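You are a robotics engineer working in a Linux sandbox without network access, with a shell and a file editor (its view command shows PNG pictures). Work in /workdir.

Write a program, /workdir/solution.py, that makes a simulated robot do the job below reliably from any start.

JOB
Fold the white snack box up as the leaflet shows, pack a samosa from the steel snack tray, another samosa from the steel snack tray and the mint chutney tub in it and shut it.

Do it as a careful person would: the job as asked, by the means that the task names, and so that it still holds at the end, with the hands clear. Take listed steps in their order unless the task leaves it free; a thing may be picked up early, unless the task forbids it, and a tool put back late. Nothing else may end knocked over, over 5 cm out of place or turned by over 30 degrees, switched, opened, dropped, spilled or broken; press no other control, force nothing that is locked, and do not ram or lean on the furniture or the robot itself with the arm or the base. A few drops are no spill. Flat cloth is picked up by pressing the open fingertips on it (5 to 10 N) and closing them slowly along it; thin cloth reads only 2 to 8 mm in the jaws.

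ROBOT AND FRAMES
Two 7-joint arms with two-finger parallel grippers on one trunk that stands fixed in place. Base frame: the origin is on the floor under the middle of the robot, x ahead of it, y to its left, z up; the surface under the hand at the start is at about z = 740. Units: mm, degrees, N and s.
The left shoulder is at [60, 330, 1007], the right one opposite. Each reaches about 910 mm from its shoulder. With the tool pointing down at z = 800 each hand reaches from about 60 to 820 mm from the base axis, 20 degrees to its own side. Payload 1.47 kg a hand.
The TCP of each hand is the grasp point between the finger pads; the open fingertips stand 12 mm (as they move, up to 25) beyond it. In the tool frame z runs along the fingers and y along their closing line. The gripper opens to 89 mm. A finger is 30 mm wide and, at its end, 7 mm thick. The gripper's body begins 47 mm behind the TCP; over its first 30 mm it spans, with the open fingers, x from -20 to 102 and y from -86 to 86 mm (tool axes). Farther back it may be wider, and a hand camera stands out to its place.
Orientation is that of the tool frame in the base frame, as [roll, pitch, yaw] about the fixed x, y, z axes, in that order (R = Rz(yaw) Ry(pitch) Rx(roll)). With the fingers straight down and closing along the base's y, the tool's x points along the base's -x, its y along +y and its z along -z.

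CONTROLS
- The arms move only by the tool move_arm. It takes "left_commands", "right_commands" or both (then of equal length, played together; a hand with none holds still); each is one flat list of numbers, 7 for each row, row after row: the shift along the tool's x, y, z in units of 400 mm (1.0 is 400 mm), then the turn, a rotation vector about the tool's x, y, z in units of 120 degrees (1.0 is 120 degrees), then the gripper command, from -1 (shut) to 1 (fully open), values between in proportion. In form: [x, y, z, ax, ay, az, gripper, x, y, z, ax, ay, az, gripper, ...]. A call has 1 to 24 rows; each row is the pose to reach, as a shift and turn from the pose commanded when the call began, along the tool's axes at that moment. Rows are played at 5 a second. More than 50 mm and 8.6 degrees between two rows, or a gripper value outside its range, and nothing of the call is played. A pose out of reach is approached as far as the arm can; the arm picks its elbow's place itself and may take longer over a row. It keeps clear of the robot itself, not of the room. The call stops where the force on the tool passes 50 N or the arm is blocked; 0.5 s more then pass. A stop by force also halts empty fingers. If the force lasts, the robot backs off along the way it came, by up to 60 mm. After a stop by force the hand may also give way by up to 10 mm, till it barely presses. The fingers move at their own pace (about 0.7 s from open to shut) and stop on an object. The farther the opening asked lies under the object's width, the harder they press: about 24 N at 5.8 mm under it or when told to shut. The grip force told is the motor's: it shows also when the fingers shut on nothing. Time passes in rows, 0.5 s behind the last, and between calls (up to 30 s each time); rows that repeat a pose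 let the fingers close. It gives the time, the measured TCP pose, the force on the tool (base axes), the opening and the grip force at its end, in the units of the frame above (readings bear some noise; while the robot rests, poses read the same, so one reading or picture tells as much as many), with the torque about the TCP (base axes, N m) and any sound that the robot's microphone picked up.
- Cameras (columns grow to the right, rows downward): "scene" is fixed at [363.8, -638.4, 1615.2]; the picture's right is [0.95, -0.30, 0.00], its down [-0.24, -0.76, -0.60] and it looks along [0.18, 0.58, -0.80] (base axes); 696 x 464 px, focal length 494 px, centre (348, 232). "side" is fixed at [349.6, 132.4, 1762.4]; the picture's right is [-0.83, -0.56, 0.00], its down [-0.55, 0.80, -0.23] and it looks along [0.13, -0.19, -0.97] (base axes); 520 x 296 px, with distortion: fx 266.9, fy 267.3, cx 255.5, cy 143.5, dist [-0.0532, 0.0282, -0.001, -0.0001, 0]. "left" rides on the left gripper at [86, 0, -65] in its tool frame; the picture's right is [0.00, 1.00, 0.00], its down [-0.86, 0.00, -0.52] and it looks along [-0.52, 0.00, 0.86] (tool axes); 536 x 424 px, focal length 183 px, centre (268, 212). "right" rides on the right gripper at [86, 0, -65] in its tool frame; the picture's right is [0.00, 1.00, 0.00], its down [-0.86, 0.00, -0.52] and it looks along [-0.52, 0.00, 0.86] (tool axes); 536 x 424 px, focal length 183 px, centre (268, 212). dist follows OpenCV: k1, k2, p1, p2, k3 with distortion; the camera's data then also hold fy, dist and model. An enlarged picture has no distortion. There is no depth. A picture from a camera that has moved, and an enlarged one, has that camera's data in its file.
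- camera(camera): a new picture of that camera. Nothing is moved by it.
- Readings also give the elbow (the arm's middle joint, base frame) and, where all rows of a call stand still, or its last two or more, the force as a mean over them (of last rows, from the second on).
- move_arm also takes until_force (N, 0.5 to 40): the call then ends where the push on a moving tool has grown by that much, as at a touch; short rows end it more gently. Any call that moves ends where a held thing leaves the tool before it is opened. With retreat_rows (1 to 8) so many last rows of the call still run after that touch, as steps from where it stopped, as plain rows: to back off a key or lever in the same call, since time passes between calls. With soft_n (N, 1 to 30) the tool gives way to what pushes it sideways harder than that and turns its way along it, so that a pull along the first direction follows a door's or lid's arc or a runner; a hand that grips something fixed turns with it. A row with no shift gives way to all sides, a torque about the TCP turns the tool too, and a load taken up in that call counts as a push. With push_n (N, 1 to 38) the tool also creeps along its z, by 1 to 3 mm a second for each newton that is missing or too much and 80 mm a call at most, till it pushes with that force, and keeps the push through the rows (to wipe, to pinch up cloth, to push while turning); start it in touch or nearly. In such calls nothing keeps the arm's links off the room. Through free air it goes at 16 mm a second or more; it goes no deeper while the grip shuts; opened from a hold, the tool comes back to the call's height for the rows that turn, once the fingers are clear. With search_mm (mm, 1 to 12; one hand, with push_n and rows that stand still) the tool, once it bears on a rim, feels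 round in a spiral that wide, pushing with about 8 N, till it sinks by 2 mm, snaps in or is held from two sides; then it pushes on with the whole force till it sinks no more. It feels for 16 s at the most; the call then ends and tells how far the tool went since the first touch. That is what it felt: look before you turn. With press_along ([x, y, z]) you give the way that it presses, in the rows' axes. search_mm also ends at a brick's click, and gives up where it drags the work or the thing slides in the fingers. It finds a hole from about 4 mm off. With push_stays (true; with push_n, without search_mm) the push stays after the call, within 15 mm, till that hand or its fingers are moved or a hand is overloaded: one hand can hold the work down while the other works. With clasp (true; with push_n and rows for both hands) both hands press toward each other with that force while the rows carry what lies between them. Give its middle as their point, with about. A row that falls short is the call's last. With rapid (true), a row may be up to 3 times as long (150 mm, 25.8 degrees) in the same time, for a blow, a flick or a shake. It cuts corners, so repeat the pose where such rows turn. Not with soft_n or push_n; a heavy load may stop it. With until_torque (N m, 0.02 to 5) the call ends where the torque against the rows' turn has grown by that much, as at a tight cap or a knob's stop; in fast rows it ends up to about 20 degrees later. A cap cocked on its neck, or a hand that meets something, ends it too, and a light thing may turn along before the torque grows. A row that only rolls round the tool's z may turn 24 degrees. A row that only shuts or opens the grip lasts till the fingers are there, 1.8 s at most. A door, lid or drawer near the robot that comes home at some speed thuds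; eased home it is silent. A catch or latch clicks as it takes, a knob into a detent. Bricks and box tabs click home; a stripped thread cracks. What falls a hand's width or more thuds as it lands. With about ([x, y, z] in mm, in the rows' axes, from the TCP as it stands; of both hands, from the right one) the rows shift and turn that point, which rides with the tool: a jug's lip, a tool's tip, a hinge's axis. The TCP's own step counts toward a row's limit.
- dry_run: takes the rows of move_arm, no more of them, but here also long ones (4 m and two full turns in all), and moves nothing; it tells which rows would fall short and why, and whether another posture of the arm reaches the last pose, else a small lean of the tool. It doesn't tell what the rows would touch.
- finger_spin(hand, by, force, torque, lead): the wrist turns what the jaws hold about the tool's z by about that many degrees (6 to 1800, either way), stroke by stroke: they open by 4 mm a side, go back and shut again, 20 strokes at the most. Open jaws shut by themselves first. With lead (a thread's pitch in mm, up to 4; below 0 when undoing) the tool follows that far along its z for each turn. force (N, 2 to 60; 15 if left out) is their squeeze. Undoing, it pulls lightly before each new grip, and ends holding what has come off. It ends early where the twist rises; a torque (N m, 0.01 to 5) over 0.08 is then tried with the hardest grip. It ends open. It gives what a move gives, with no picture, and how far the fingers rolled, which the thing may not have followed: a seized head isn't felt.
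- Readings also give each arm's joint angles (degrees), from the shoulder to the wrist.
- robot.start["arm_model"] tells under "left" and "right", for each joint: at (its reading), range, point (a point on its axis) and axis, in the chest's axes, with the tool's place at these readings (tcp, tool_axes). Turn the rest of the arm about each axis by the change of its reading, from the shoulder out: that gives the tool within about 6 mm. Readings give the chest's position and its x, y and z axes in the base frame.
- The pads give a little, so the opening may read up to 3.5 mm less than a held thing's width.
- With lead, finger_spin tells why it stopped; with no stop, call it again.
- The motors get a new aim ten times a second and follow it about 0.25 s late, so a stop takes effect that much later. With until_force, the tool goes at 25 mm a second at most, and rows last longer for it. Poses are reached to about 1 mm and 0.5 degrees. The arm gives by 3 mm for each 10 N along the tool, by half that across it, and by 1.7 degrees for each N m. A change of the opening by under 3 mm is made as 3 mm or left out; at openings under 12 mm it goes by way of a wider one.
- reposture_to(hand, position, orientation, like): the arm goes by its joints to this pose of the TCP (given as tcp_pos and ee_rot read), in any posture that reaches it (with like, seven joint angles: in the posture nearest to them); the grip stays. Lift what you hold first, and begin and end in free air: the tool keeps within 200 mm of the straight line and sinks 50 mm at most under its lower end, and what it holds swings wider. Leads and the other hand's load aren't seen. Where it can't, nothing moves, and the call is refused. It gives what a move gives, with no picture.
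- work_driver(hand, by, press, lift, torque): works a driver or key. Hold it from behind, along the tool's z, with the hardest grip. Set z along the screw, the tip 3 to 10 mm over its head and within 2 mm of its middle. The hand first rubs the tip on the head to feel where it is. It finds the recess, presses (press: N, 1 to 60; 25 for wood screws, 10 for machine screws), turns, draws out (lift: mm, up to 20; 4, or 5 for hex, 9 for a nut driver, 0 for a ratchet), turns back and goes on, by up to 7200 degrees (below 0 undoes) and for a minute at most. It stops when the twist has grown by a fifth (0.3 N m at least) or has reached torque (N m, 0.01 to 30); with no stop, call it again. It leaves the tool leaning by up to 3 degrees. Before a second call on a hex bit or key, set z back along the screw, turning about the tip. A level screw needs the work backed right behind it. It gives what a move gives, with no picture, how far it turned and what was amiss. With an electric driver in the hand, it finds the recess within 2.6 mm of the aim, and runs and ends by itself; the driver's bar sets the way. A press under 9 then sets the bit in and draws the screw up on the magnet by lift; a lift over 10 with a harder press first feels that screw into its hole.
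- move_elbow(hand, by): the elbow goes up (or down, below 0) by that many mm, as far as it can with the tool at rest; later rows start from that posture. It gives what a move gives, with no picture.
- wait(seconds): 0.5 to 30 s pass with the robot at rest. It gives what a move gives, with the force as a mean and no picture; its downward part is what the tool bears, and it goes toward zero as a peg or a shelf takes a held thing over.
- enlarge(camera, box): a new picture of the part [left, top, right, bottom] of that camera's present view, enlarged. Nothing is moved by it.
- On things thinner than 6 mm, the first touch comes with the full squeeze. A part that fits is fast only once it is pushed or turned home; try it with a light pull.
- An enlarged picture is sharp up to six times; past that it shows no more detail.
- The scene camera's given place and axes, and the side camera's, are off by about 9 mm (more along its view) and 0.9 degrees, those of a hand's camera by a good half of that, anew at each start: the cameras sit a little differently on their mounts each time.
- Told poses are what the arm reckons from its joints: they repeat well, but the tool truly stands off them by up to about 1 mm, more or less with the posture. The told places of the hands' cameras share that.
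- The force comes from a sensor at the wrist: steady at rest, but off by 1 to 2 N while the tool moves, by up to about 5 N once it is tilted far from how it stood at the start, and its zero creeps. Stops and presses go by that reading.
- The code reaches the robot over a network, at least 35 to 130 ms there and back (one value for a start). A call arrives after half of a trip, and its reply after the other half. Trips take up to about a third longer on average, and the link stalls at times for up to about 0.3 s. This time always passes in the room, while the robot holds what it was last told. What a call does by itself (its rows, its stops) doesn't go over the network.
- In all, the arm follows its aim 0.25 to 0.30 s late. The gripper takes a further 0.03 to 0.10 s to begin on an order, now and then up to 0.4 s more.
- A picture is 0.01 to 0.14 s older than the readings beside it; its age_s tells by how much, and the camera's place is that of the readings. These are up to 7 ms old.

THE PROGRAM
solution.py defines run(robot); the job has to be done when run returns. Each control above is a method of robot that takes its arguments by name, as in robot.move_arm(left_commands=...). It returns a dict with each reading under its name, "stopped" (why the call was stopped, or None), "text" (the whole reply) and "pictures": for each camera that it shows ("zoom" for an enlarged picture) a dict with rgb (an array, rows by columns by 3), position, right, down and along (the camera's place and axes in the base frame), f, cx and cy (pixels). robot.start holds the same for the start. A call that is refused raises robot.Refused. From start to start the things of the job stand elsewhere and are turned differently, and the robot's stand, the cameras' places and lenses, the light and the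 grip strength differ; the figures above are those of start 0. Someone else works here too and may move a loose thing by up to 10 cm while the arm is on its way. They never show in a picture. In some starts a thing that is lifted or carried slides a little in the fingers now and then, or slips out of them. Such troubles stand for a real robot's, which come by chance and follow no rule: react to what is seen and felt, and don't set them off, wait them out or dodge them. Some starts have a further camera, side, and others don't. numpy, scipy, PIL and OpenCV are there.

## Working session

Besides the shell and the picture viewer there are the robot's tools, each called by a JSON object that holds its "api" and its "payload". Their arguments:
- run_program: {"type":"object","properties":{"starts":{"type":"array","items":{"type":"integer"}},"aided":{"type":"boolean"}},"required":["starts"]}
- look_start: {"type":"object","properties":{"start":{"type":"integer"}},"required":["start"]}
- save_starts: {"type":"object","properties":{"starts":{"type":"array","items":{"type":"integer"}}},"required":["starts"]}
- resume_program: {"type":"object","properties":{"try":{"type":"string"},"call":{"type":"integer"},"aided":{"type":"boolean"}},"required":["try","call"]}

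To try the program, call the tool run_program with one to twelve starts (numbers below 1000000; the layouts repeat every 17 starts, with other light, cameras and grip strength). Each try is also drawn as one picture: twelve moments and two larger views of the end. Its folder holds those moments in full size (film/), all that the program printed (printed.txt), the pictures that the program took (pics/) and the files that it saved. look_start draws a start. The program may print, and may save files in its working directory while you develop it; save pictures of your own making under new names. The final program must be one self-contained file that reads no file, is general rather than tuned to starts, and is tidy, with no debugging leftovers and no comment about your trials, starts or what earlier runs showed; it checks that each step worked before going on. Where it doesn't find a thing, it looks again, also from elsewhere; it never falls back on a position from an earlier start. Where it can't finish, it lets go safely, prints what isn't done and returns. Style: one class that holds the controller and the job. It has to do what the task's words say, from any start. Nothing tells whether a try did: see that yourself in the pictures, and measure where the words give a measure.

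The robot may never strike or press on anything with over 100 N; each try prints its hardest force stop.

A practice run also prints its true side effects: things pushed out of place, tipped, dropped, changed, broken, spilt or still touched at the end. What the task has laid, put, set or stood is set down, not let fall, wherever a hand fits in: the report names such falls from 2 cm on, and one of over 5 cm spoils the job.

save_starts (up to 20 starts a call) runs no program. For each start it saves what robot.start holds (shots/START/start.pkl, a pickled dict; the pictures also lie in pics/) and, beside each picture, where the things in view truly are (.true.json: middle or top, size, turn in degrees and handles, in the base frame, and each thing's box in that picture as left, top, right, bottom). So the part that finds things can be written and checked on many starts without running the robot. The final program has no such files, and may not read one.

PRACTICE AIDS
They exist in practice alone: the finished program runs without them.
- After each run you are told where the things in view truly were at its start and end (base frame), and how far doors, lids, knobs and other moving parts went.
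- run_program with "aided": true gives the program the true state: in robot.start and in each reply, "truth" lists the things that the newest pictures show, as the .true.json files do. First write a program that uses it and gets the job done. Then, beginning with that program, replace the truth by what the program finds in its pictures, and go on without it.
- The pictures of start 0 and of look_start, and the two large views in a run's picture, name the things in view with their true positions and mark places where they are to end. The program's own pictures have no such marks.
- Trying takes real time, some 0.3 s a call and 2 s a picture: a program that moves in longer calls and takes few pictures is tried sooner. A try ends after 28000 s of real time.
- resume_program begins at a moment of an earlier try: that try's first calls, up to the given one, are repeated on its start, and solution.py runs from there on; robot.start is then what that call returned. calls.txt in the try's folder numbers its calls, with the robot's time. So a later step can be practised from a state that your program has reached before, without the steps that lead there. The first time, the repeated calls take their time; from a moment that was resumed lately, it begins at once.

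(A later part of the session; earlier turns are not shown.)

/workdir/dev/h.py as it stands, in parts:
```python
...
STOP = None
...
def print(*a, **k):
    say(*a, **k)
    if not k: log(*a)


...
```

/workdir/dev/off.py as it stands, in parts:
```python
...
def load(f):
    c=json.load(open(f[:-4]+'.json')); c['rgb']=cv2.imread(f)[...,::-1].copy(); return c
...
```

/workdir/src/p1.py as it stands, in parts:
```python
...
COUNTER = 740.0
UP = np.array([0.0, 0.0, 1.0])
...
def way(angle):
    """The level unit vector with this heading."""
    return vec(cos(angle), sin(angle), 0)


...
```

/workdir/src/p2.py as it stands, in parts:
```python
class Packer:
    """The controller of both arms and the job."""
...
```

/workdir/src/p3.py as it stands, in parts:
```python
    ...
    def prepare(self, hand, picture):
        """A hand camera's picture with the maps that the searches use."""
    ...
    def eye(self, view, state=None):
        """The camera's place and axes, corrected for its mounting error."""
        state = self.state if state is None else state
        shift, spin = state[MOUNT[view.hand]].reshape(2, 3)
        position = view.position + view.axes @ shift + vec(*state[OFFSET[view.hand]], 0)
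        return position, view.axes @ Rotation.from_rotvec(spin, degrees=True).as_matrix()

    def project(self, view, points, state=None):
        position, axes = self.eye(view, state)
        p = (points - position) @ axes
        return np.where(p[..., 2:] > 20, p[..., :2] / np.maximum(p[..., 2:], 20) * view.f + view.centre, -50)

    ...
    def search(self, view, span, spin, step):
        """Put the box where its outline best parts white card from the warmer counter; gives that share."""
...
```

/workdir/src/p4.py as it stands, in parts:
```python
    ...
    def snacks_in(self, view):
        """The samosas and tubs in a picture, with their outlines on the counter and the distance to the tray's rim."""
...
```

```bash
cd /workdir; cat > dev/pk.py <<'EOF'
import sys,glob,pickle,re,os
for d in sorted(sum((glob.glob('/workdir/runs/'+p) for p in sys.argv[1:]),[])):
    print('==',d[-8:]); last=None; T=[l for l in open(d+'/trace.txt') if ' pack>' in l]
    for i,l in enumerate(T):
        n=int(l.split()[0]); ch=l.split()[2]
        if 'camera' in l:
            th=pickle.load(open(f'{d}/v{n:04d}.pkl','rb'))['things']
            s=sorted((t['name'][:4],*[round(x) for x in t['centre']],t['tilt']) for t in th if t['name'] in('samosa','mint chutney tub'))
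            if ch=='pack>look_down>photograph' or (last and len(s)==3==len(last) and max(abs(a-b) for p,q in zip(s,last) for a,b in zip(p[1:],q[1:]))>8 and 'still' not in ch): print(n,ch[5:],s)
            if 'still' not in ch: last=s
        elif 'left the tool' in l or 'thud' in l or (ch=='pack>pick' and 'pack>pick' not in T[i+1]) or re.search(r'/(\d\d|[89]) j',l) or ('set_down' in ch and 'STOP' in l):
            print('  ',n,ch[5:],re.search(r'\| l (.*?) j',l).group(1),re.sub(r'.*?(!!|STOP|$)',r'\1',l.strip(),1)[:75])
EOF
python3 dev/pk.py '097_*' | grep -v '^$' | cut -c1-200
```

```text
== start153
313 look_down>photograph [('mint', 522, 233, 756, 0), ('samo', 567, 157, 754, 0), ('samo', 618, 91, 754, 0)]
   327 pick [-111.3 -328.     9.5] F[-0.7 -0.7  0.4] w55.3/3 
   331 carry>set_down [46.2 12.9  7.2] F[-1.  -0.6  0.4] w55.3/4 STOP stopped in row 20 (left hand): the force on the tool changed by as muc
334 look_down>photograph [('mint', 522, 233, 756, 0), ('samo', 409, -186, 752, 0), ('samo', 618, 91, 754, 0)]
   346 pick [-155.1 -255.    10.5] F[-0.9 -1.1  1.1] w56.3/7 
   350 carry>set_down [-48.3  14.6   8.5] F[-0.8 -1.   0.4] w56.3/7 STOP stopped in row 20 (left hand): the force on the tool changed by as muc
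353 look_down>photograph [('mint', 522, 233, 756, 0), ('samo', 409, -186, 752, 0), ('samo', 510, -178, 752, 0)]
   360 pick [ -54.  -397.6   27.7] F[-1.  -0.9  1. ] w65.5/0 
362 look_down>photograph [('mint', 541, 199, 756, 0), ('samo', 409, -186, 752, 0), ('samo', 510, -178, 752, 0)]
   384 pick [ -74.7 -362.7    9.2] F[-1.  -1.2  0.6] w50.4/4 
   388 carry>set_down [ -2.  -24.3   6.7] F[-0.7 -1.1  0.7] w50.4/4 STOP stopped in row 20 (left hand): the force on the tool changed by as muc
391 look_down>photograph [('mint', 464, -139, 754, 0), ('samo', 410, -185, 752, 0), ('samo', 510, -177, 752, 0)]
== start154
308 look_down>photograph [('mint', 525, 143, 756, 0), ('samo', 380, 50, 754, 0), ('samo', 448, 100, 754, 0)]
   316 pick [ 165.7 -127.5   11.1] F[-0.   0.4 -0.3] w56.3/6 STOP stopped in row 3 (left hand): the held thing left the tool; the comman
   320 carry>set_down [45.4 14.1  7.9] F[0.3 0.4 0.1] w56.3/6 STOP stopped in row 20 (left hand): the force on the tool changed by as muc
323 look_down>photograph [('mint', 525, 143, 756, 0), ('samo', 448, 99, 754, 0), ('samo', 452, -122, 752, 0)]
   333 pick [ 115.6 -195.6   10.5] F[0.2 0.3 0. ] w55.2/3 STOP stopped in row 3 (left hand): the held thing left the tool; the comman
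   335 pick [ 115.6 -195.6   10.7] F[0.5 0.5 0.6] w54.7/5 
   339 carry>set_down [-46.4  14.2   8.1] F[0.2 0.3 0.3] w54.7/6 STOP stopped in row 20 (left hand): the force on the tool changed by as muc
342 look_down>photograph [('mint', 525, 143, 756, 0), ('samo', 452, -122, 752, 0), ('samo', 540, -149, 752, 0)]
   362 pick [  54.3 -261.     9.4] F[0.5 0.1 0.3] w50.4/18 
   363 carry [  55.1 -261.    39.3] F[ 0.4  0.3 -0.3] w50.4/19 
   364 carry [ -0.8 -25.   81.4] F[ 0.4  0.4 -0.4] w50.4/18 
   366 carry>set_down [ -1.  -25.8   7.2] F[0.4 0.3 0.4] w50.4/18 STOP stopped in row 20 (left hand): the force on the tool changed by as muc
369 look_down>photograph [('mint', 508, -97, 754, 0), ('samo', 452, -120, 752, 0), ('samo', 540, -147, 752, 0)]
== start155
296 look_down>photograph [('mint', 313, 236, 756, 0), ('samo', 400, 219, 754, 0), ('samo', 483, 213, 754, 0)]
   306 pick [  32.2 -332.3   11.7] F[-0.2  0.1 -0.2] w56.8/3 STOP stopped in row 3 (left hand): the held thing left the tool; the comman
   310 carry>set_down [46.4 13.7  9.3] F[-0.2 -0.3  0.2] w56.8/3 STOP stopped in row 20 (left hand): the force on the tool changed by as muc
313 look_down>photograph [('mint', 313, 236, 756, 0), ('samo', 406, -136, 752, 0), ('samo', 485, 213, 754, 0)]
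   321 pick [ -43.6 -323.2   10.1] F[-0.3  0.1  0.9] w55.9/9 
   322 carry [ -43.2 -323.2   39.8] F[-0.2  0.3 -0.4] w55.9/9 
   323 carry [-47.7  13.7  82.1] F[-0.3  0.2 -0.5] w55.9/9 
   325 carry>set_down [-47.1  14.    7.8] F[-0.2  0.   0.2] w55.9/9 STOP stopped in row 20 (left hand): the force on the tool changed by as muc
328 look_down>photograph [('mint', 313, 236, 756, 0), ('samo', 406, -136, 752, 0), ('samo', 494, -124, 752, 0)]
   348 pick [ 129.1 -347.1    9.2] F[-0.2  0.  -0.3] w50.0/27 
   349 carry [ 129.6 -346.6   39.4] F[-0.4  0.1 -0.7] w50.0/28 
   350 carry [  0.2 -23.   82.6] F[-0.1 -0.3 -0.2] w50.0/27 
   352 carry>set_down [ -1.1 -23.2   7. ] F[-0.3 -0.1  0.3] w50.0/28 STOP stopped in row 20 (left hand): the force on the tool changed by as muc
355 look_down>photograph [('mint', 447, -88, 754, 0), ('samo', 406, -136, 752, 0), ('samo', 494, -124, 752, 0)]
== start158
331 look_down>photograph [('mint', 627, 165, 756, 0), ('samo', 461, 208, 754, 0), ('samo', 543, 192, 754, 0)]
   341 pick [ -13.1 -311.7   11. ] F[-0.6  0.   0.3] w56.8/4 STOP stopped in row 3 (left hand): the held thing left the tool; the comman
   345 carry>set_down [46.2 14.2  8.3] F[-0.3  0.8 -0.2] w56.8/4 STOP stopped in row 20 (left hand): the force on the tool changed by as muc
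348 look_down>photograph [('mint', 627, 165, 756, 0), ('samo', 468, -123, 752, 0), ('samo', 544, 192, 754, 0)]
   358 pick [ -80.6 -278.8    9.2] F[-0.7  0.6  0.4] w56.8/3 STOP stopped in row 3 (left hand): the held thing left the tool; the comman
   362 carry>set_down [-46.4  14.3   6.4] F[-0.6  0.6  0.7] w56.8/4 STOP stopped in row 20 (left hand): the force on the tool changed by as muc
365 look_down>photograph [('mint', 627, 165, 756, 0), ('samo', 468, -123, 752, 0), ('samo', 567, -114, 752, 0)]
   383 pick [-166.2 -235.8    9.1] F[-0.4  0.4  0.2] w50.8/2 STOP stopped in row 3 (left hand): the held thing left the tool; the comman
   385 pick [-166.4 -235.6    9.2] F[-0.4  0.2  0.3] w50.8/19 
   386 carry [-165.7 -235.9   39.7] F[-0.6  0.3 -0.1] w50.8/19 
   387 carry [  0.1 -24.4  81.8] F[-0.8  0.5 -0.2] w50.8/18 
   389 carry>set_down [  0.3 -24.2   7.3] F[-0.7  0.   0.3] w50.8/19 STOP stopped in row 20 (left hand): the force on the tool changed by as muc
392 look_down>photograph [('mint', 507, -74, 754, 0), ('samo', 467, -121, 752, 0), ('samo', 566, -112, 752, 0)]
== start159
279 look_down>photograph [('mint', 803, 123, 756, 0), ('samo', 689, 252, 754, 0), ('samo', 748, 193, 754, 0)]
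   288 pick [-216.7 -324.9   21.9] F[0.2 0.9 1.3] w56.9/0 
290 look_down>photograph [('mint', 803, 123, 756, 0), ('samo', 687, 254, 754, 0), ('samo', 748, 193, 754, 0)]
   304 pick [-216.8 -322.6   10. ] F[0.2 0.9 0.7] w56.9/4 
   308 carry>set_down [45.4 14.4  7.1] F[0.6 0.6 0.4] w56.9/4 STOP stopped in row 20 (left hand): the force on the tool changed by as muc
311 look_down>photograph [('mint', 803, 123, 756, 0), ('samo', 470, -116, 752, 0), ('samo', 748, 193, 754, 0)]
   319 pick [-261.9 -259.7   11.2] F[0.5 0.6 2.6] w56.2/10 
   320 carry [-262.  -260.1   40.9] F[ 0.4  1.  -0.3] w56.2/9 
   321 carry [-47.4  14.9  82.3] F[ 0.4  1.1 -0.2] w56.2/9 
   323 carry>set_down [-48.   15.1   9. ] F[0.8 0.7 0.2] w56.2/10 STOP stopped in row 20 (left hand): the force on the tool changed by as muc
326 look_down>photograph [('mint', 803, 123, 756, 0), ('samo', 470, -116, 752, 0), ('samo', 570, -114, 752, 0)]
   344 pick [-315.3 -179.1   14.4] F[0.4 0.3 0.8] w50.7/3 STOP stopped in row 3 (left hand): the held thing left the tool; the comman
   346 pick [-315.4 -179.2   14.6] F[0.5 0.1 0.9] w50.7/17 
   347 carry [-315.4 -179.    45.1] F[0.3 0.3 0.5] w50.7/17 
   348 carry [ -0.2 -24.1  81.7] F[0.  0.2 0.3] w50.7/16 
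   350 carry>set_down [ -0.8 -24.4  12.1] F[ 0.4 -0.1  0.9] w50.7/17 STOP stopped in row 19 (left hand): the force on the tool changed by as muc
353 look_down>photograph [('mint', 512, -70, 754, 0), ('samo', 469, -114, 752, 0), ('samo', 569, -113, 752, 0)]
== start160
289 look_down>photograph [('mint', 674, 90, 756, 0), ('samo', 507, 131, 754, 0), ('samo', 590, 116, 754, 0)]
   297 pick [-119.3 -306.7    9.8] F[-0.1 -0.8  0.8] w56.8/4 
   301 carry>set_down [44.  14.9  7.4] F[-0.2 -0.7 -0.2] w56.5/4 STOP stopped in row 20 (left hand): the force on the tool changed by as muc
304 look_down>photograph [('mint', 674, 90, 756, 0), ('samo', 356, -196, 752, 0), ('samo', 590, 116, 754, 0)]
   311 pick [-196.9 -284.1   23.2] F[-0.5 -0.9  0.7] w54.8/1 
313 look_down>photograph [('mint', 674, 90, 756, 0), ('samo', 356, -196, 752, 0), ('samo', 589, 116, 754, 0)]
   321 pick [-201.1 -287.7    9.2] F[-0.  -0.3  0.3] w54.8/6 
   325 carry>set_down [-46.6  14.    6.9] F[-0.5 -0.6  0.1] w54.8/6 STOP stopped in row 20 (left hand): the force on the tool changed by as muc
328 look_down>photograph [('mint', 674, 90, 756, 0), ('samo', 356, -196, 752, 0), ('samo', 446, -191, 752, 0)]
   348 pick [-285.5 -259.5    9.8] F[-0.2 -0.9  0.2] w50.8/17 
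   349 carry [-285.2 -259.4   39.9] F[ 0.1 -1.  -0.8] w50.8/18 
   350 carry [  0.3 -25.   81.1] F[-0.3 -1.  -0.5] w50.8/18 
   352 carry>set_down [  0.1 -24.6   8. ] F[ 0.1 -1.1  0.9] w50.8/18 STOP stopped in row 20 (left hand): the force on the tool changed by as muc
355 look_down>photograph [('mint', 398, -153, 754, 0), ('samo', 356, -194, 752, 0), ('samo', 446, -190, 752, 0)]
== start162
303 look_down>photograph [('mint', 645, 177, 756, 0), ('samo', 473, 166, 754, 0), ('samo', 556, 177, 754, 0)]
   311 pick [ -38.3 -279.    12.6] F[ 0.8 -0.1  0.3] w57.4/2 STOP stopped in row 3 (left hand): the held thing left the tool; the comman
   313 pick [ -38.3 -278.8   12.6] F[1.1 0.2 0.5] w56.7/4 
   317 carry>set_down [45.8 14.1  9.9] F[ 0.9 -0.1 -0.3] w56.7/4 STOP stopped in row 20 (left hand): the force on the tool changed by as muc
320 look_down>photograph [('mint', 645, 177, 756, 0), ('samo', 444, -137, 752, 0), ('samo', 553, 177, 754, 0)]
   330 pick [-118.5 -275.7    9.2] F[0.9 0.4 0.3] w55.2/4 
   334 carry>set_down [-45.1  14.4   6.9] F[0.3 0.  0.4] w55.2/4 STOP stopped in row 20 (left hand): the force on the tool changed by as muc
337 look_down>photograph [('mint', 645, 177, 756, 0), ('samo', 445, -137, 752, 0), ('samo', 534, -122, 752, 0)]
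   355 pick [-208.1 -259.6    8.5] F[0.9 0.1 0.5] w50.8/7 STOP stopped in row 3 (left hand): the held thing left the tool; the comman
   356 carry [-208.3 -260.    33.4] F[ 0.9  0.2 -0.1] w49.6/0 STOP stopped in row 4 (left hand): the held thing left the tool; the comman
358 look_down>photograph [('mint', 644, 178, 756, 0), ('samo', 445, -137, 752, 0), ('samo', 534, -122, 752, 0)]
   401 pick [-208.5 -261.2   11.4] F[0.9 0.3 0.3] w66.0/0 
403 look_down>photograph [('mint', 560, 185, 756, 0), ('samo', 445, -137, 752, 0), ('samo', 534, -122, 752, 0)]
   423 pick [-128.1 -281.6    8.7] F[ 0.9 -0.1 -0.1] w49.9/27 
   424 carry [-127.6 -281.8   38.6] F[ 0.8  0.3 -0.1] w49.9/27 
   425 carry [  0.7 -23.5  81.2] F[1. 0. 0.] w49.9/27 
   427 carry>set_down [  0.3 -24.1   6.2] F[1.1 0.5 0.4] w49.9/27 STOP stopped in row 20 (left hand): the force on the tool changed by as muc
430 look_down>photograph [('mint', 481, -89, 754, 0), ('samo', 444, -134, 752, 0), ('samo', 534, -118, 752, 0)]
== start164
320 look_down>photograph [('mint', 484, 59, 756, 0), ('samo', 312, 59, 754, 0), ('samo', 396, 64, 754, 0)]
   330 pick [ 122.5 -226.    11.4] F[ 0.5  0.6 -0.1] w56.8/4 
   334 carry>set_down [47.6 14.4  9.1] F[ 0.5  0.9 -0.3] w56.8/4 STOP stopped in row 20 (left hand): the force on the tool changed by as muc
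337 look_down>photograph [('mint', 484, 59, 756, 0), ('samo', 379, -184, 752, 0), ('samo', 394, 64, 754, 0)]
   347 pick [  49.5 -229.9    9.1] F[ 0.7  0.5 -0.2] w56.8/3 
   351 carry>set_down [-46.3  13.9   6.6] F[ 0.5  0.4 -0.5] w56.8/3 STOP stopped in row 20 (left hand): the force on the tool changed by as muc
354 look_down>photograph [('mint', 484, 59, 756, 0), ('samo', 379, -184, 752, 0), ('samo', 479, -198, 752, 0)]
   374 pick [ -51.1 -233.4    9.3] F[ 0.6  0.6 -0.1] w50.4/27 
   375 carry [ -50.4 -233.4   39.7] F[ 0.7  0.6 -0.7] w50.4/27 
   376 carry [ -1.8 -24.8  81.6] F[ 0.5  0.5 -0.5] w50.4/28 
   378 carry>set_down [ -2.5 -24.3   7.1] F[1.  0.2 0. ] w50.4/27 STOP stopped in row 20 (left hand): the force on the tool changed by as muc
381 look_down>photograph [('mint', 431, -146, 754, 0), ('samo', 379, -183, 752, 0), ('samo', 479, -197, 752, 0)]
== start165
273 look_down>photograph [('mint', 588, 158, 756, 0), ('samo', 585, 330, 754, 0), ('samo', 592, 247, 754, 0)]
   285 pick [ -88.2 -476.3    8.5] F[-0.1 -0.2  0.1] w55.6/5 
   289 carry>set_down [47.2 14.4  6.3] F[-0.7 -0.1 -0.2] w56.0/4 STOP stopped in row 20 (left hand): the force on the tool changed by as muc
292 look_down>photograph [('mint', 588, 158, 756, 0), ('samo', 427, -151, 752, 0), ('samo', 592, 247, 754, 0)]
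   300 pick [ -90.5 -391.9    9.1] F[-0.3 -0.  -0.6] w56.8/3 STOP stopped in row 3 (left hand): the held thing left the tool; the comman
   304 carry>set_down [-46.   14.1   5.7] F[-0.5 -0.1 -0.1] w56.8/3 STOP stopped in row 20 (left hand): the force on the tool changed by as muc
307 look_down>photograph [('mint', 588, 158, 756, 0), ('samo', 427, -151, 752, 0), ('samo', 520, -157, 752, 0)]
   331 pick [ -98.4 -293.1    8.8] F[-0.3 -0.2 -0.2] w50.0/28 
   332 carry [ -98.5 -293.4   38.5] F[-0.5 -0.2 -1.2] w50.0/27 
   333 carry [  1.  -23.2  81.6] F[-0.1 -0.2 -0.7] w50.0/28 
   335 carry>set_down [  0.7 -23.1   6.6] F[-0.3 -0.3 -0.2] w50.0/27 STOP stopped in row 20 (left hand): the force on the tool changed by as muc
338 look_down>photograph [('mint', 470, -103, 754, 0), ('samo', 427, -149, 752, 0), ('samo', 520, -155, 752, 0)]
== start167
267 look_down>photograph [('mint', 699, 212, 756, 0), ('samo', 536, 266, 754, 0), ('samo', 617, 245, 754, 0)]
   279 pick [ -54.9 -377.5   11.4] F[0.9 0.2 1. ] w56.4/5 
   283 carry>set_down [45.3 14.8  9.2] F[0.5 0.  0.6] w56.4/5 STOP stopped in row 20 (left hand): the force on the tool changed by as muc
286 look_down>photograph [('mint', 699, 212, 756, 0), ('samo', 417, -121, 752, 0), ('samo', 617, 245, 754, 0)]
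   296 pick [-126.6 -357.6    9.6] F[0.9 0.  1.1] w56.4/4 
   300 carry>set_down [-46.9  14.1   7.4] F[0.9 0.  0.8] w56.4/4 STOP stopped in row 20 (left hand): the force on the tool changed by as muc
303 look_down>photograph [('mint', 699, 212, 756, 0), ('samo', 417, -121, 752, 0), ('samo', 514, -136, 752, 0)]
   346 pick [-220.7 -330.8   11.7] F[1.  0.4 0.2] w65.6/0 
348 look_down>photograph [('mint', 667, 223, 756, 0), ('samo', 417, -121, 752, 0), ('samo', 514, -136, 752, 0)]
   368 pick [-188.7 -339.6    9.7] F[1.  0.4 0.2] w50.0/27 
   369 carry [-188.5 -340.    39.4] F[ 1.   0.3 -0.3] w50.0/27 
   370 carry [ -0.3 -23.5  83.3] F[ 0.8  0.2 -0.3] w50.0/27 
   372 carry>set_down [ -0.  -22.7   7.4] F[ 0.9 -0.2  0.5] w50.0/28 STOP stopped in row 20 (left hand): the force on the tool changed by as muc
375 look_down>photograph [('mint', 464, -85, 754, 0), ('samo', 417, -120, 752, 0), ('samo', 514, -135, 752, 0)]/workdir/dev/pk.py:12: DeprecationWarning: 'count' is passed as positional argument
  print('  ',n,ch[5:],re.search(r'\| l (.*?) j',l).group(1),re.sub(r'.*?(!!|STOP|$)',r'\1',l.strip(),1)[:75])
```

```bash
cd /workdir; sed -n '282,304p' runs/097_start159/trace.txt | sed 's/||.*@[-0-9,]*//' | cut -c1-190; echo; sed -n '305,322p' runs/097_start160/trace.txt | sed 's/||.*@[-0-9,]*//' | cut -c1-190; echo; grep lock_front runs/097_start155/trace.txt runs/097_start153/trace.txt | sed 's/| r.*||/||/; s/ NS.*@[-0-9,]*//; s/runs.097_//' | cut -c1-200
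```

```text
282 618s pack>reach_for move_arm | l [-218.5 -332.    86.7] F[0.1 0.5 0.2] w65.5/0 j[-29. -17.] 
283 0s pack>reach_for>photograph camera
284 624s pack>reach_for move_arm | l [-220.6 -321.9   86.9] F[0.3 0.5 0.1] w65.5/0 j[  -8. -127.] 
285 0s pack>reach_for>photograph camera
286 626s pack>pick move_arm | l [-216.6 -324.7   46.7] F[-0.   0.6  0.3] w56.9/0 j[  -8. -127.] 
287 628s pack>pick move_arm | l [-217.1 -324.4   22.1] F[-0.   0.5  0.5] w56.9/0 j[  -9. -128.]  STOP stopped in row 7 (left hand): the force on the tool changed by as much as was asked; the
288 630s pack>pick move_arm | l [-216.7 -324.9   21.9] F[0.2 0.9 1.3] w56.9/0 j[  -9. -128.] 
289 634s pack>look_down>hover>settle move_arm | l [ 30.2 -38.3 177.5] F[-0.1  0.4  0.1] w88.9/0 j[-9. -2.] 
290 0s pack>look_down>photograph camera
291 639s pack>reach_for>look_down>hover>settle move_arm | l [-217.3 -267.5  177.8] F[-0.1  0.3  0. ] w88.9/0 j[-20.  -7.] 
292 0s pack>reach_for>look_down>photograph camera
293 644s pack>reach_for move_arm | l [-218.1 -323.3   86.5] F[-0.1  0.3  0.4] w65.9/0 j[  -2. -123.] 
294 0s pack>reach_for>photograph camera
295 648s pack>reach_for move_arm | l [-211.2 -324.4  104.8] F[0.2 0.7 0.3] w65.9/0 j[-24.  -4.] 
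296 653s pack>reach_for move_arm | l [-205.8 -326.4   87.1] F[0.2 0.7 0.3] w68.6/0 j[-43.  98.] 
297 0s pack>reach_for>photograph camera
298 657s pack>reach_for move_arm | l [-211.3 -325.3  129.1] F[0.1 0.9 0.2] w68.6/0 j[-24. -12.] 
299 661s pack>reach_for move_arm | l [-217.  -324.2  152.4] F[0.4 0.7 0.1] w68.6/0 j[  -3. -123.] 
300 0s pack>reach_for>photograph camera
301 663s pack>pick move_arm | l [-217.2 -322.5   47.1] F[0.2 0.6 0.4] w68.6/0 j[  -2. -124.] 
302 665s pack>pick move_arm | l [-216.9 -322.6   12.5] F[0.3 0.8 0. ] w68.6/0 j[  -2. -124.] 
303 666s pack>pick move_arm | l [-216.8 -322.6   10.1] F[0.3 0.8 0.1] w58.9/0 j[  -2. -124.] 
304 668s pack>pick move_arm | l [-216.8 -322.6   10. ] F[0.2 0.9 0.7] w56.9/4 j[  -2. -124.] 

305 677s pack>reach_for>look_down>hover>settle move_arm | l [-153.4 -303.8  176.5] F[-0.5 -0.9 -0.2] w86.5/0 j[-40.  -8.] 
306 0s pack>reach_for>look_down>photograph camera
307 680s pack>reach_for move_arm | l [-198.5 -283.4   86.7] F[-0.3 -0.7  0. ] w54.8/0 j[-31. -35.] 
308 0s pack>reach_for>photograph camera
309 681s pack>pick move_arm | l [-197.6 -284.    46. ] F[-0.1 -0.9  0. ] w54.8/0 j[-31. -38.] 
310 683s pack>pick move_arm | l [-198.3 -284.4   23.1] F[-0.1 -0.7  1.5] w54.8/0 j[-29. -38.]  STOP stopped in row 7 (left hand): the force on the tool changed by as much as was asked; the c
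311 684s pack>pick move_arm | l [-196.9 -284.1   23.2] F[-0.5 -0.9  0.7] w54.8/1 j[-29. -38.] 
312 688s pack>look_down>hover>settle move_arm | l [ 27.3 -42.2 177.9] F[-0.2 -0.7  0. ] w88.8/0 j[-24.  -6.] 
313 0s pack>look_down>photograph camera
314 692s pack>reach_for>look_down>hover>settle move_arm | l [-153.2 -303.9  177.9] F[-0.3 -0.8 -0.2] w88.8/0 j[-39.  -8.] 
315 0s pack>reach_for>look_down>photograph camera
316 695s pack>reach_for move_arm | l [-201.2 -287.8   86.4] F[-0.5 -0.7  0.2] w66.0/0 j[-30. -35.] 
317 0s pack>reach_for>photograph camera
318 696s pack>pick move_arm | l [-201.1 -287.7   46.5] F[-0.4 -1.   0.2] w66.0/0 j[-30. -37.] 
319 698s pack>pick move_arm | l [-201.2 -288.    11.4] F[-0.2 -0.8  0.1] w66.0/0 j[-28. -38.] 
320 700s pack>pick move_arm | l [-201.1 -287.7    9.4] F[-0.4 -0.7 -0.1] w57.2/0 j[-28. -38.] 
321 701s pack>pick move_arm | l [-201.1 -287.7    9.2] F[-0.  -0.3  0.3] w54.8/6 j[-28. -38.] 
322 702s pack>carry move_arm | l [-200.8 -287.6   39.1] F[-0.4 -0.8 -0.5] w54.8/6 j[-29. -37.] 

start155/trace.txt:181 398s fold_front>lock_front move_arm | l [  1.6 -79.7  30.1] F[ 0.8  2.4 -0.3] w12.8/2 j[-40. 115.] || front:90 top:46 inn:129
start155/trace.txt:182 399s fold_front>lock_front move_arm | l [  1.2 -80.9  24.4] F[-0.1  1.9  1.6] w12.4/1 j[-40. 116.] || front:90 top:49 inn:128
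start155/trace.txt:183 401s fold_front>lock_front>press move_arm | l [  0.4 -81.4  18.6] F[0.9 1.4 7.2] w12.4/1 j[-40. 116.] || front:90 top:51 inn:127
start155/trace.txt:184 403s fold_front>lock_front>press move_arm | l [  1.  -80.5  16.4] F[ 3.1 -0.5 17.7] w12.8/2 j[-39. 116.] || front:90 top:72 inn:106
start155/trace.txt:185 405s fold_front>lock_front>press move_arm | l [  1.  -80.3  15.6] F[ 5.9 -3.9 29.3] w12.8/2 j[-39. 115.] || front:90 top:72 inn:106
start155/trace.txt:186 407s fold_front>lock_front>press move_arm | l [  0.5 -81.4  15.4] F[1.1 0.6 8.3] w10.0/27 j[-39. 116.] || front:90 top:72 inn:108
start155/trace.txt:187 408s fold_front>lock_front>press move_arm | l [  0.3 -80.9  15.1] F[ 5.7 -5.4 29.1] w12.4/0 j[-39. 115.] || front:90 top:72 inn:107
start155/trace.txt:188 410s fold_front>lock_front>press move_arm | l [  0.1 -81.4  15.1] F[ 0.1 -0.3  4.6] w9.5/28 j[-39. 116.] || front:90 top:73 inn:107
start155/trace.txt:189 412s fold_front>lock_front>press move_arm | l [  0.1 -80.7  13.4] F[ 5.4 -6.  33.7] w12.1/0 j[-38. 115.] || front:90 top:95 inn:86 !! heard: click, click
start155/trace.txt:190 413s fold_front>lock_front move_arm | l [ -0.6 -81.9  15.2] F[-0.  -0.7 13.2] w29.9/0 j[-39. 115.] || front:90 top:95 inn:86
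start155/trace.txt:191 415s fold_front>lock_front>rise>settle move_arm | l [  2.4 -82.4  76.3] F[-0.6 -0.5 -0.6] w29.9/0 j[-39. 108.] || front:90 top:93 inn:86
start155/trace.txt:192 416s fold_front>lock_front>rise>settle move_arm | l [  0.7 -80.1  91.9] F[-1.1 -0.5 -0.4] w29.9/0 j[-38. 103.] || front:90 top:93 inn:86
start153/trace.txt:207 467s fold_front>lock_front move_arm | l [  2.3 -80.4  30.3] F[1.  3.  1.1] w12.8/2 j[-45.  99.] || front:90 top:48 inn:128
start153/trace.txt:208 468s fold_front>lock_front move_arm | l [  1.1 -80.9  25.3] F[0.2 2.3 3.3] w12.8/1 j[-45.  99.] || front:90 top:50 inn:128
start153/trace.txt:209 470s fold_front>lock_front>press move_arm | l [  1.6 -81.2  18.5] F[1.  1.4 6.2] w12.4/0 j[-44. 100.] || front:90 top:52 inn:127
start153/trace.txt:210 472s fold_front>lock_front>press move_arm | l [  1.8 -80.5  15.9] F[ 4.7 -1.2 18.8] w12.1/0 j[-44.  99.] || front:90 top:72 inn:107
start153/trace.txt:211 474s fold_front>lock_front>press move_arm | l [  1.9 -79.9  15.2] F[ 6.4 -4.5 27.1] w12.1/0 j[-43.  99.] || front:90 top:72 inn:107
start153/trace.txt:212 476s fold_front>lock_front>press move_arm | l [  1.8 -80.5  15.1] F[1.3 0.7 8.3] w10.1/22 j[-43.  99.] || front:90 top:73 inn:107
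start153/trace.txt:213 478s fold_front>lock_front>press move_arm | l [  1.1 -80.3  14.2] F[ 7.3 -5.1 29.3] w11.5/0 j[-43.  99.] || front:90 top:91 inn:90 !! heard: click, click
start153/trace.txt:214 479s fold_front>lock_front move_arm | l [  1.3 -81.2  15.2] F[ 0.7  0.9 10.1] w29.5/0 j[-44.  99.] || front:90 top:91 inn:90
start153/trace.txt:215 480s fold_front>lock_front>rise>settle move_arm | l [  2.2 -82.3  77.3] F[ 0.1 -0.2  0.3] w29.5/0 j[-45.  94.] || front:90 top:89 inn:90
start153/trace.txt:216 481s fold_front>lock_front>rise>settle move_arm | l [  1.4 -80.9  91.5] F[ 0.  -0.8  0.6] w29.5/0 j[-45.  91.] || front:90 top:89 inn:90
```

```bash
cd /workdir; for f in runs/09[2-7]_*/trace.txt; do grep 'lock_front>press' $f | python3 -c "
import sys,re
o=[]
for l in sys.stdin:
    m=re.search(r'\| [lr] \[(.*?)\] F\[(.*?)\] w(\S+)',l); p=m[1].split(); F=m[2].split(); t=re.search(r'top:(\d+) inn:(\d+)',l)
    o.append(f'y{p[1]} F{float(F[2]):.0f} '+(f'{t[1]}+{t[2]}' if t else '')+('*'*l.count('click')))
print('$f'[5:17],' | '.join(o))"; done | cut -c1-200
```

```text
092_start112 y-81.1 F7 53+126 | y-80.8 F15 88+92** | y-79.8 F28 92+89
092_start136 y-80.7 F8 54+126 | y-79.2 F19 90+91** | y-78.9 F27 90+90
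092_start137 y-81.6 F8 54+126 | y-80.8 F18 88+92** | y-79.9 F28 91+89
092_start138 y-80.8 F7 54+126 | y-80.2 F18 88+92** | y-79.4 F26 91+89
092_start140 y-79.9 F6 53+126 | y-78.9 F16 88+92** | y-78.2 F28 91+89
092_start141 y-80.6 F7 54+126 | y-80.3 F17 90+91** | y-79.1 F28 91+89
092_start142 y-80.2 F6 53+126 | y-79.7 F18 89+91** | y-78.6 F28 91+89
092_start145 y-80.7 F6 53+126 | y-79.4 F16 89+91** | y-78.9 F28 91+90
092_start146 y-80.6 F5 53+126 | y-80.4 F16 88+92** | y-79.3 F28 92+88
092_start147 y-80.4 F7 54+126 | y-80.2 F18 88+92** | y-78.8 F28 92+88
092_start150 y-81. F5 53+126 | y-80.7 F16 88+92** | y-79.5 F29 91+89
092_start151 y-80.8 F7 53+126 | y-80.4 F17 89+92** | y-79.3 F27 91+89
093_start136 y-81. F8 54+126 | y-79.8 F17 88+92** | y-79.4 F28 91+90
093_start139 y-80.9 F7 54+126 | y-79.6 F16 88+92** | y-79. F28 91+89
093_start141 y-80.6 F7 54+126 | y-79.1 F18 88+92** | y-78.8 F27 91+90
093_start143 y-80.6 F7 56+123 | y-79.4 F17 89+91** | y-78.7 F29 91+89
093_start144 y-79.9 F4 53+126 | y-79.8 F15 88+92** | y-78.9 F28 91+89
093_start145 y-80.7 F6 53+126 | y-80.2 F17 70+110 | y-79.1 F27 92+88**
093_start148 y-81.6 F7 53+126 | y-80.2 F18 89+91** | y-79.8 F28 91+89
093_start149 y-79.8 F6 53+126 | y-79.7 F18 88+92** | y-78.6 F28 91+89
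093_start152 y-81.1 F7 53+126 | y-79.6 F16 88+92** | y-79.2 F28 92+88
094_start106 y-80.5 F6 54+126 | y-79.7 F17 88+92** | y-78.9 F28 90+90
094_start112 y-81.7 F8 53+126 | y-81.5 F15 87+94 | y-81.1 F27 92+88**
094_start137 y-81.5 F7 54+126 | y-81.2 F16 89+91** | y-80.2 F27 91+89
094_start138 y-80.5 F5 53+126 | y-80.1 F18 88+92** | y-79. F28 91+90
095_start140 y-80. F7 53+126 | y-78.9 F16 87+92** | y-78.1 F27 91+90
095_start141 
095_start146 y-80.8 F7 53+126 | y-79.5 F18 89+91** | y-79.1 F28 92+89
096_start136 y53.5 F23  | y53.5 F23 ** | y53.5 F23 
096_start139 y54.8 F24  | y54.9 F24 ** | y54.9 F24 
096_start141 y51.4 F23  | y51.4 F23  | y51.4 F22 **
097_start153 y-81.2 F6 52+127 | y-80.5 F19 72+107 | y-79.9 F27 72+107 | y-80.5 F8 73+107 | y-80.3 F29 91+90**
097_start154 y-80.6 F5 53+126 | y-80.2 F17 88+92** | y-79.2 F27 91+89
097_start155 y-81.4 F7 51+127 | y-80.5 F18 72+106 | y-80.3 F29 72+106 | y-81.4 F8 72+108 | y-80.9 F29 72+107 | y-81.4 F5 73+107 | y-80.7 F34 95+86**
097_start158 y-80.1 F5 53+126 | y-79.4 F15 85+96 | y-78. F28 91+89**
097_start159 y-81.3 F6 53+126 | y-80.7 F17 89+91** | y-80. F27 92+88
097_start160 y-80.2 F4 53+126 | y-80. F16 88+92** | y-78.9 F27 91+89
097_start162 y-80.1 F4 53+126 | y-79.5 F16 89+91** | y-78.3 F28 91+89
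097_start164 y-80.5 F7 53+126 | y-80.1 F17 89+91** | y-78.9 F27 92+88
097_start165 y-80.3 F9 54+125 | y-79.9 F17 89+91** | y-78.5 F27 91+89
097_start167 y-80.5 F7 54+126 | y-80.2 F19 89+91** | y-79.1 F27 92+89
```

```bash
cd /workdir; cat > /tmp/q.py <<'EOF'
import pickle,sys
src=''.join(open(f'/workdir/src/p{i}.py').read() for i in range(1,8)); exec(src)
ims=[]
for run,n in (('097_start159',283),('097_start159',285),('097_start160',306),('097_start160',308)):
    d=pickle.load(open(f'/workdir/runs/{run}/v{n:04d}.pkl','rb')); ck=pickle.load(open(f'/workdir/runs/{run}/ck_packing.pkl','rb'))
    b=Packer.__new__(Packer); vars(b).update(ck); b.state=d['state']; b.measured=lambda h:d['tcps'][h]
    v=b.prepare(d['hand'],d['picture']); im=cv2.resize(d['picture']['rgb'],None,fx=3,fy=3,interpolation=cv2.INTER_CUBIC)
    S=b.snacks_in(v); c=None
    for s in S:
        if s.kind=='samosa':
            uv=b.project(v,s.points+14*UP)*3+1
            cv2.polylines(im,[cv2.convexHull(uv.astype(np.int32))],True,(0,0,255),1)
            w=[np.ptp(s.points@way(a)) for a in s.closings]; print(run,n,s.middle.round(),np.round(w),len(s.points)*((b.eye(v)[0][2]-COUNTER)/230)**2)
            if s.middle[1]>50: c=uv.mean(axis=0).astype(int)
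    ims.append(im[max(c[1]-200,0):,max(c[0]-250,0):][:400,:500])
cv2.imwrite('/workdir/v/sam2.png',np.vstack([np.hstack(ims[:2]),np.hstack(ims[2:])])[...,::-1])
EOF
python3 /tmp/q.py
```

```text
097_start159 283 [682. 256. 740.] [52. 53. 52.] 1769.859680971737
097_start159 283 [740. 190. 740.] [52. 54. 53.] 1801.4070287594507
097_start159 285 [680. 257. 740.] [42. 54. 54.] 1738.1071891722208
097_start159 285 [740. 190. 740.] [53. 56. 54.] 1979.3772237418336
097_start160 306 [584. 110. 740.] [39. 51. 52.] 1588.5125180033376
097_start160 308 [583. 110. 740.] [39. 52. 51.] 1587.9234850672813
```

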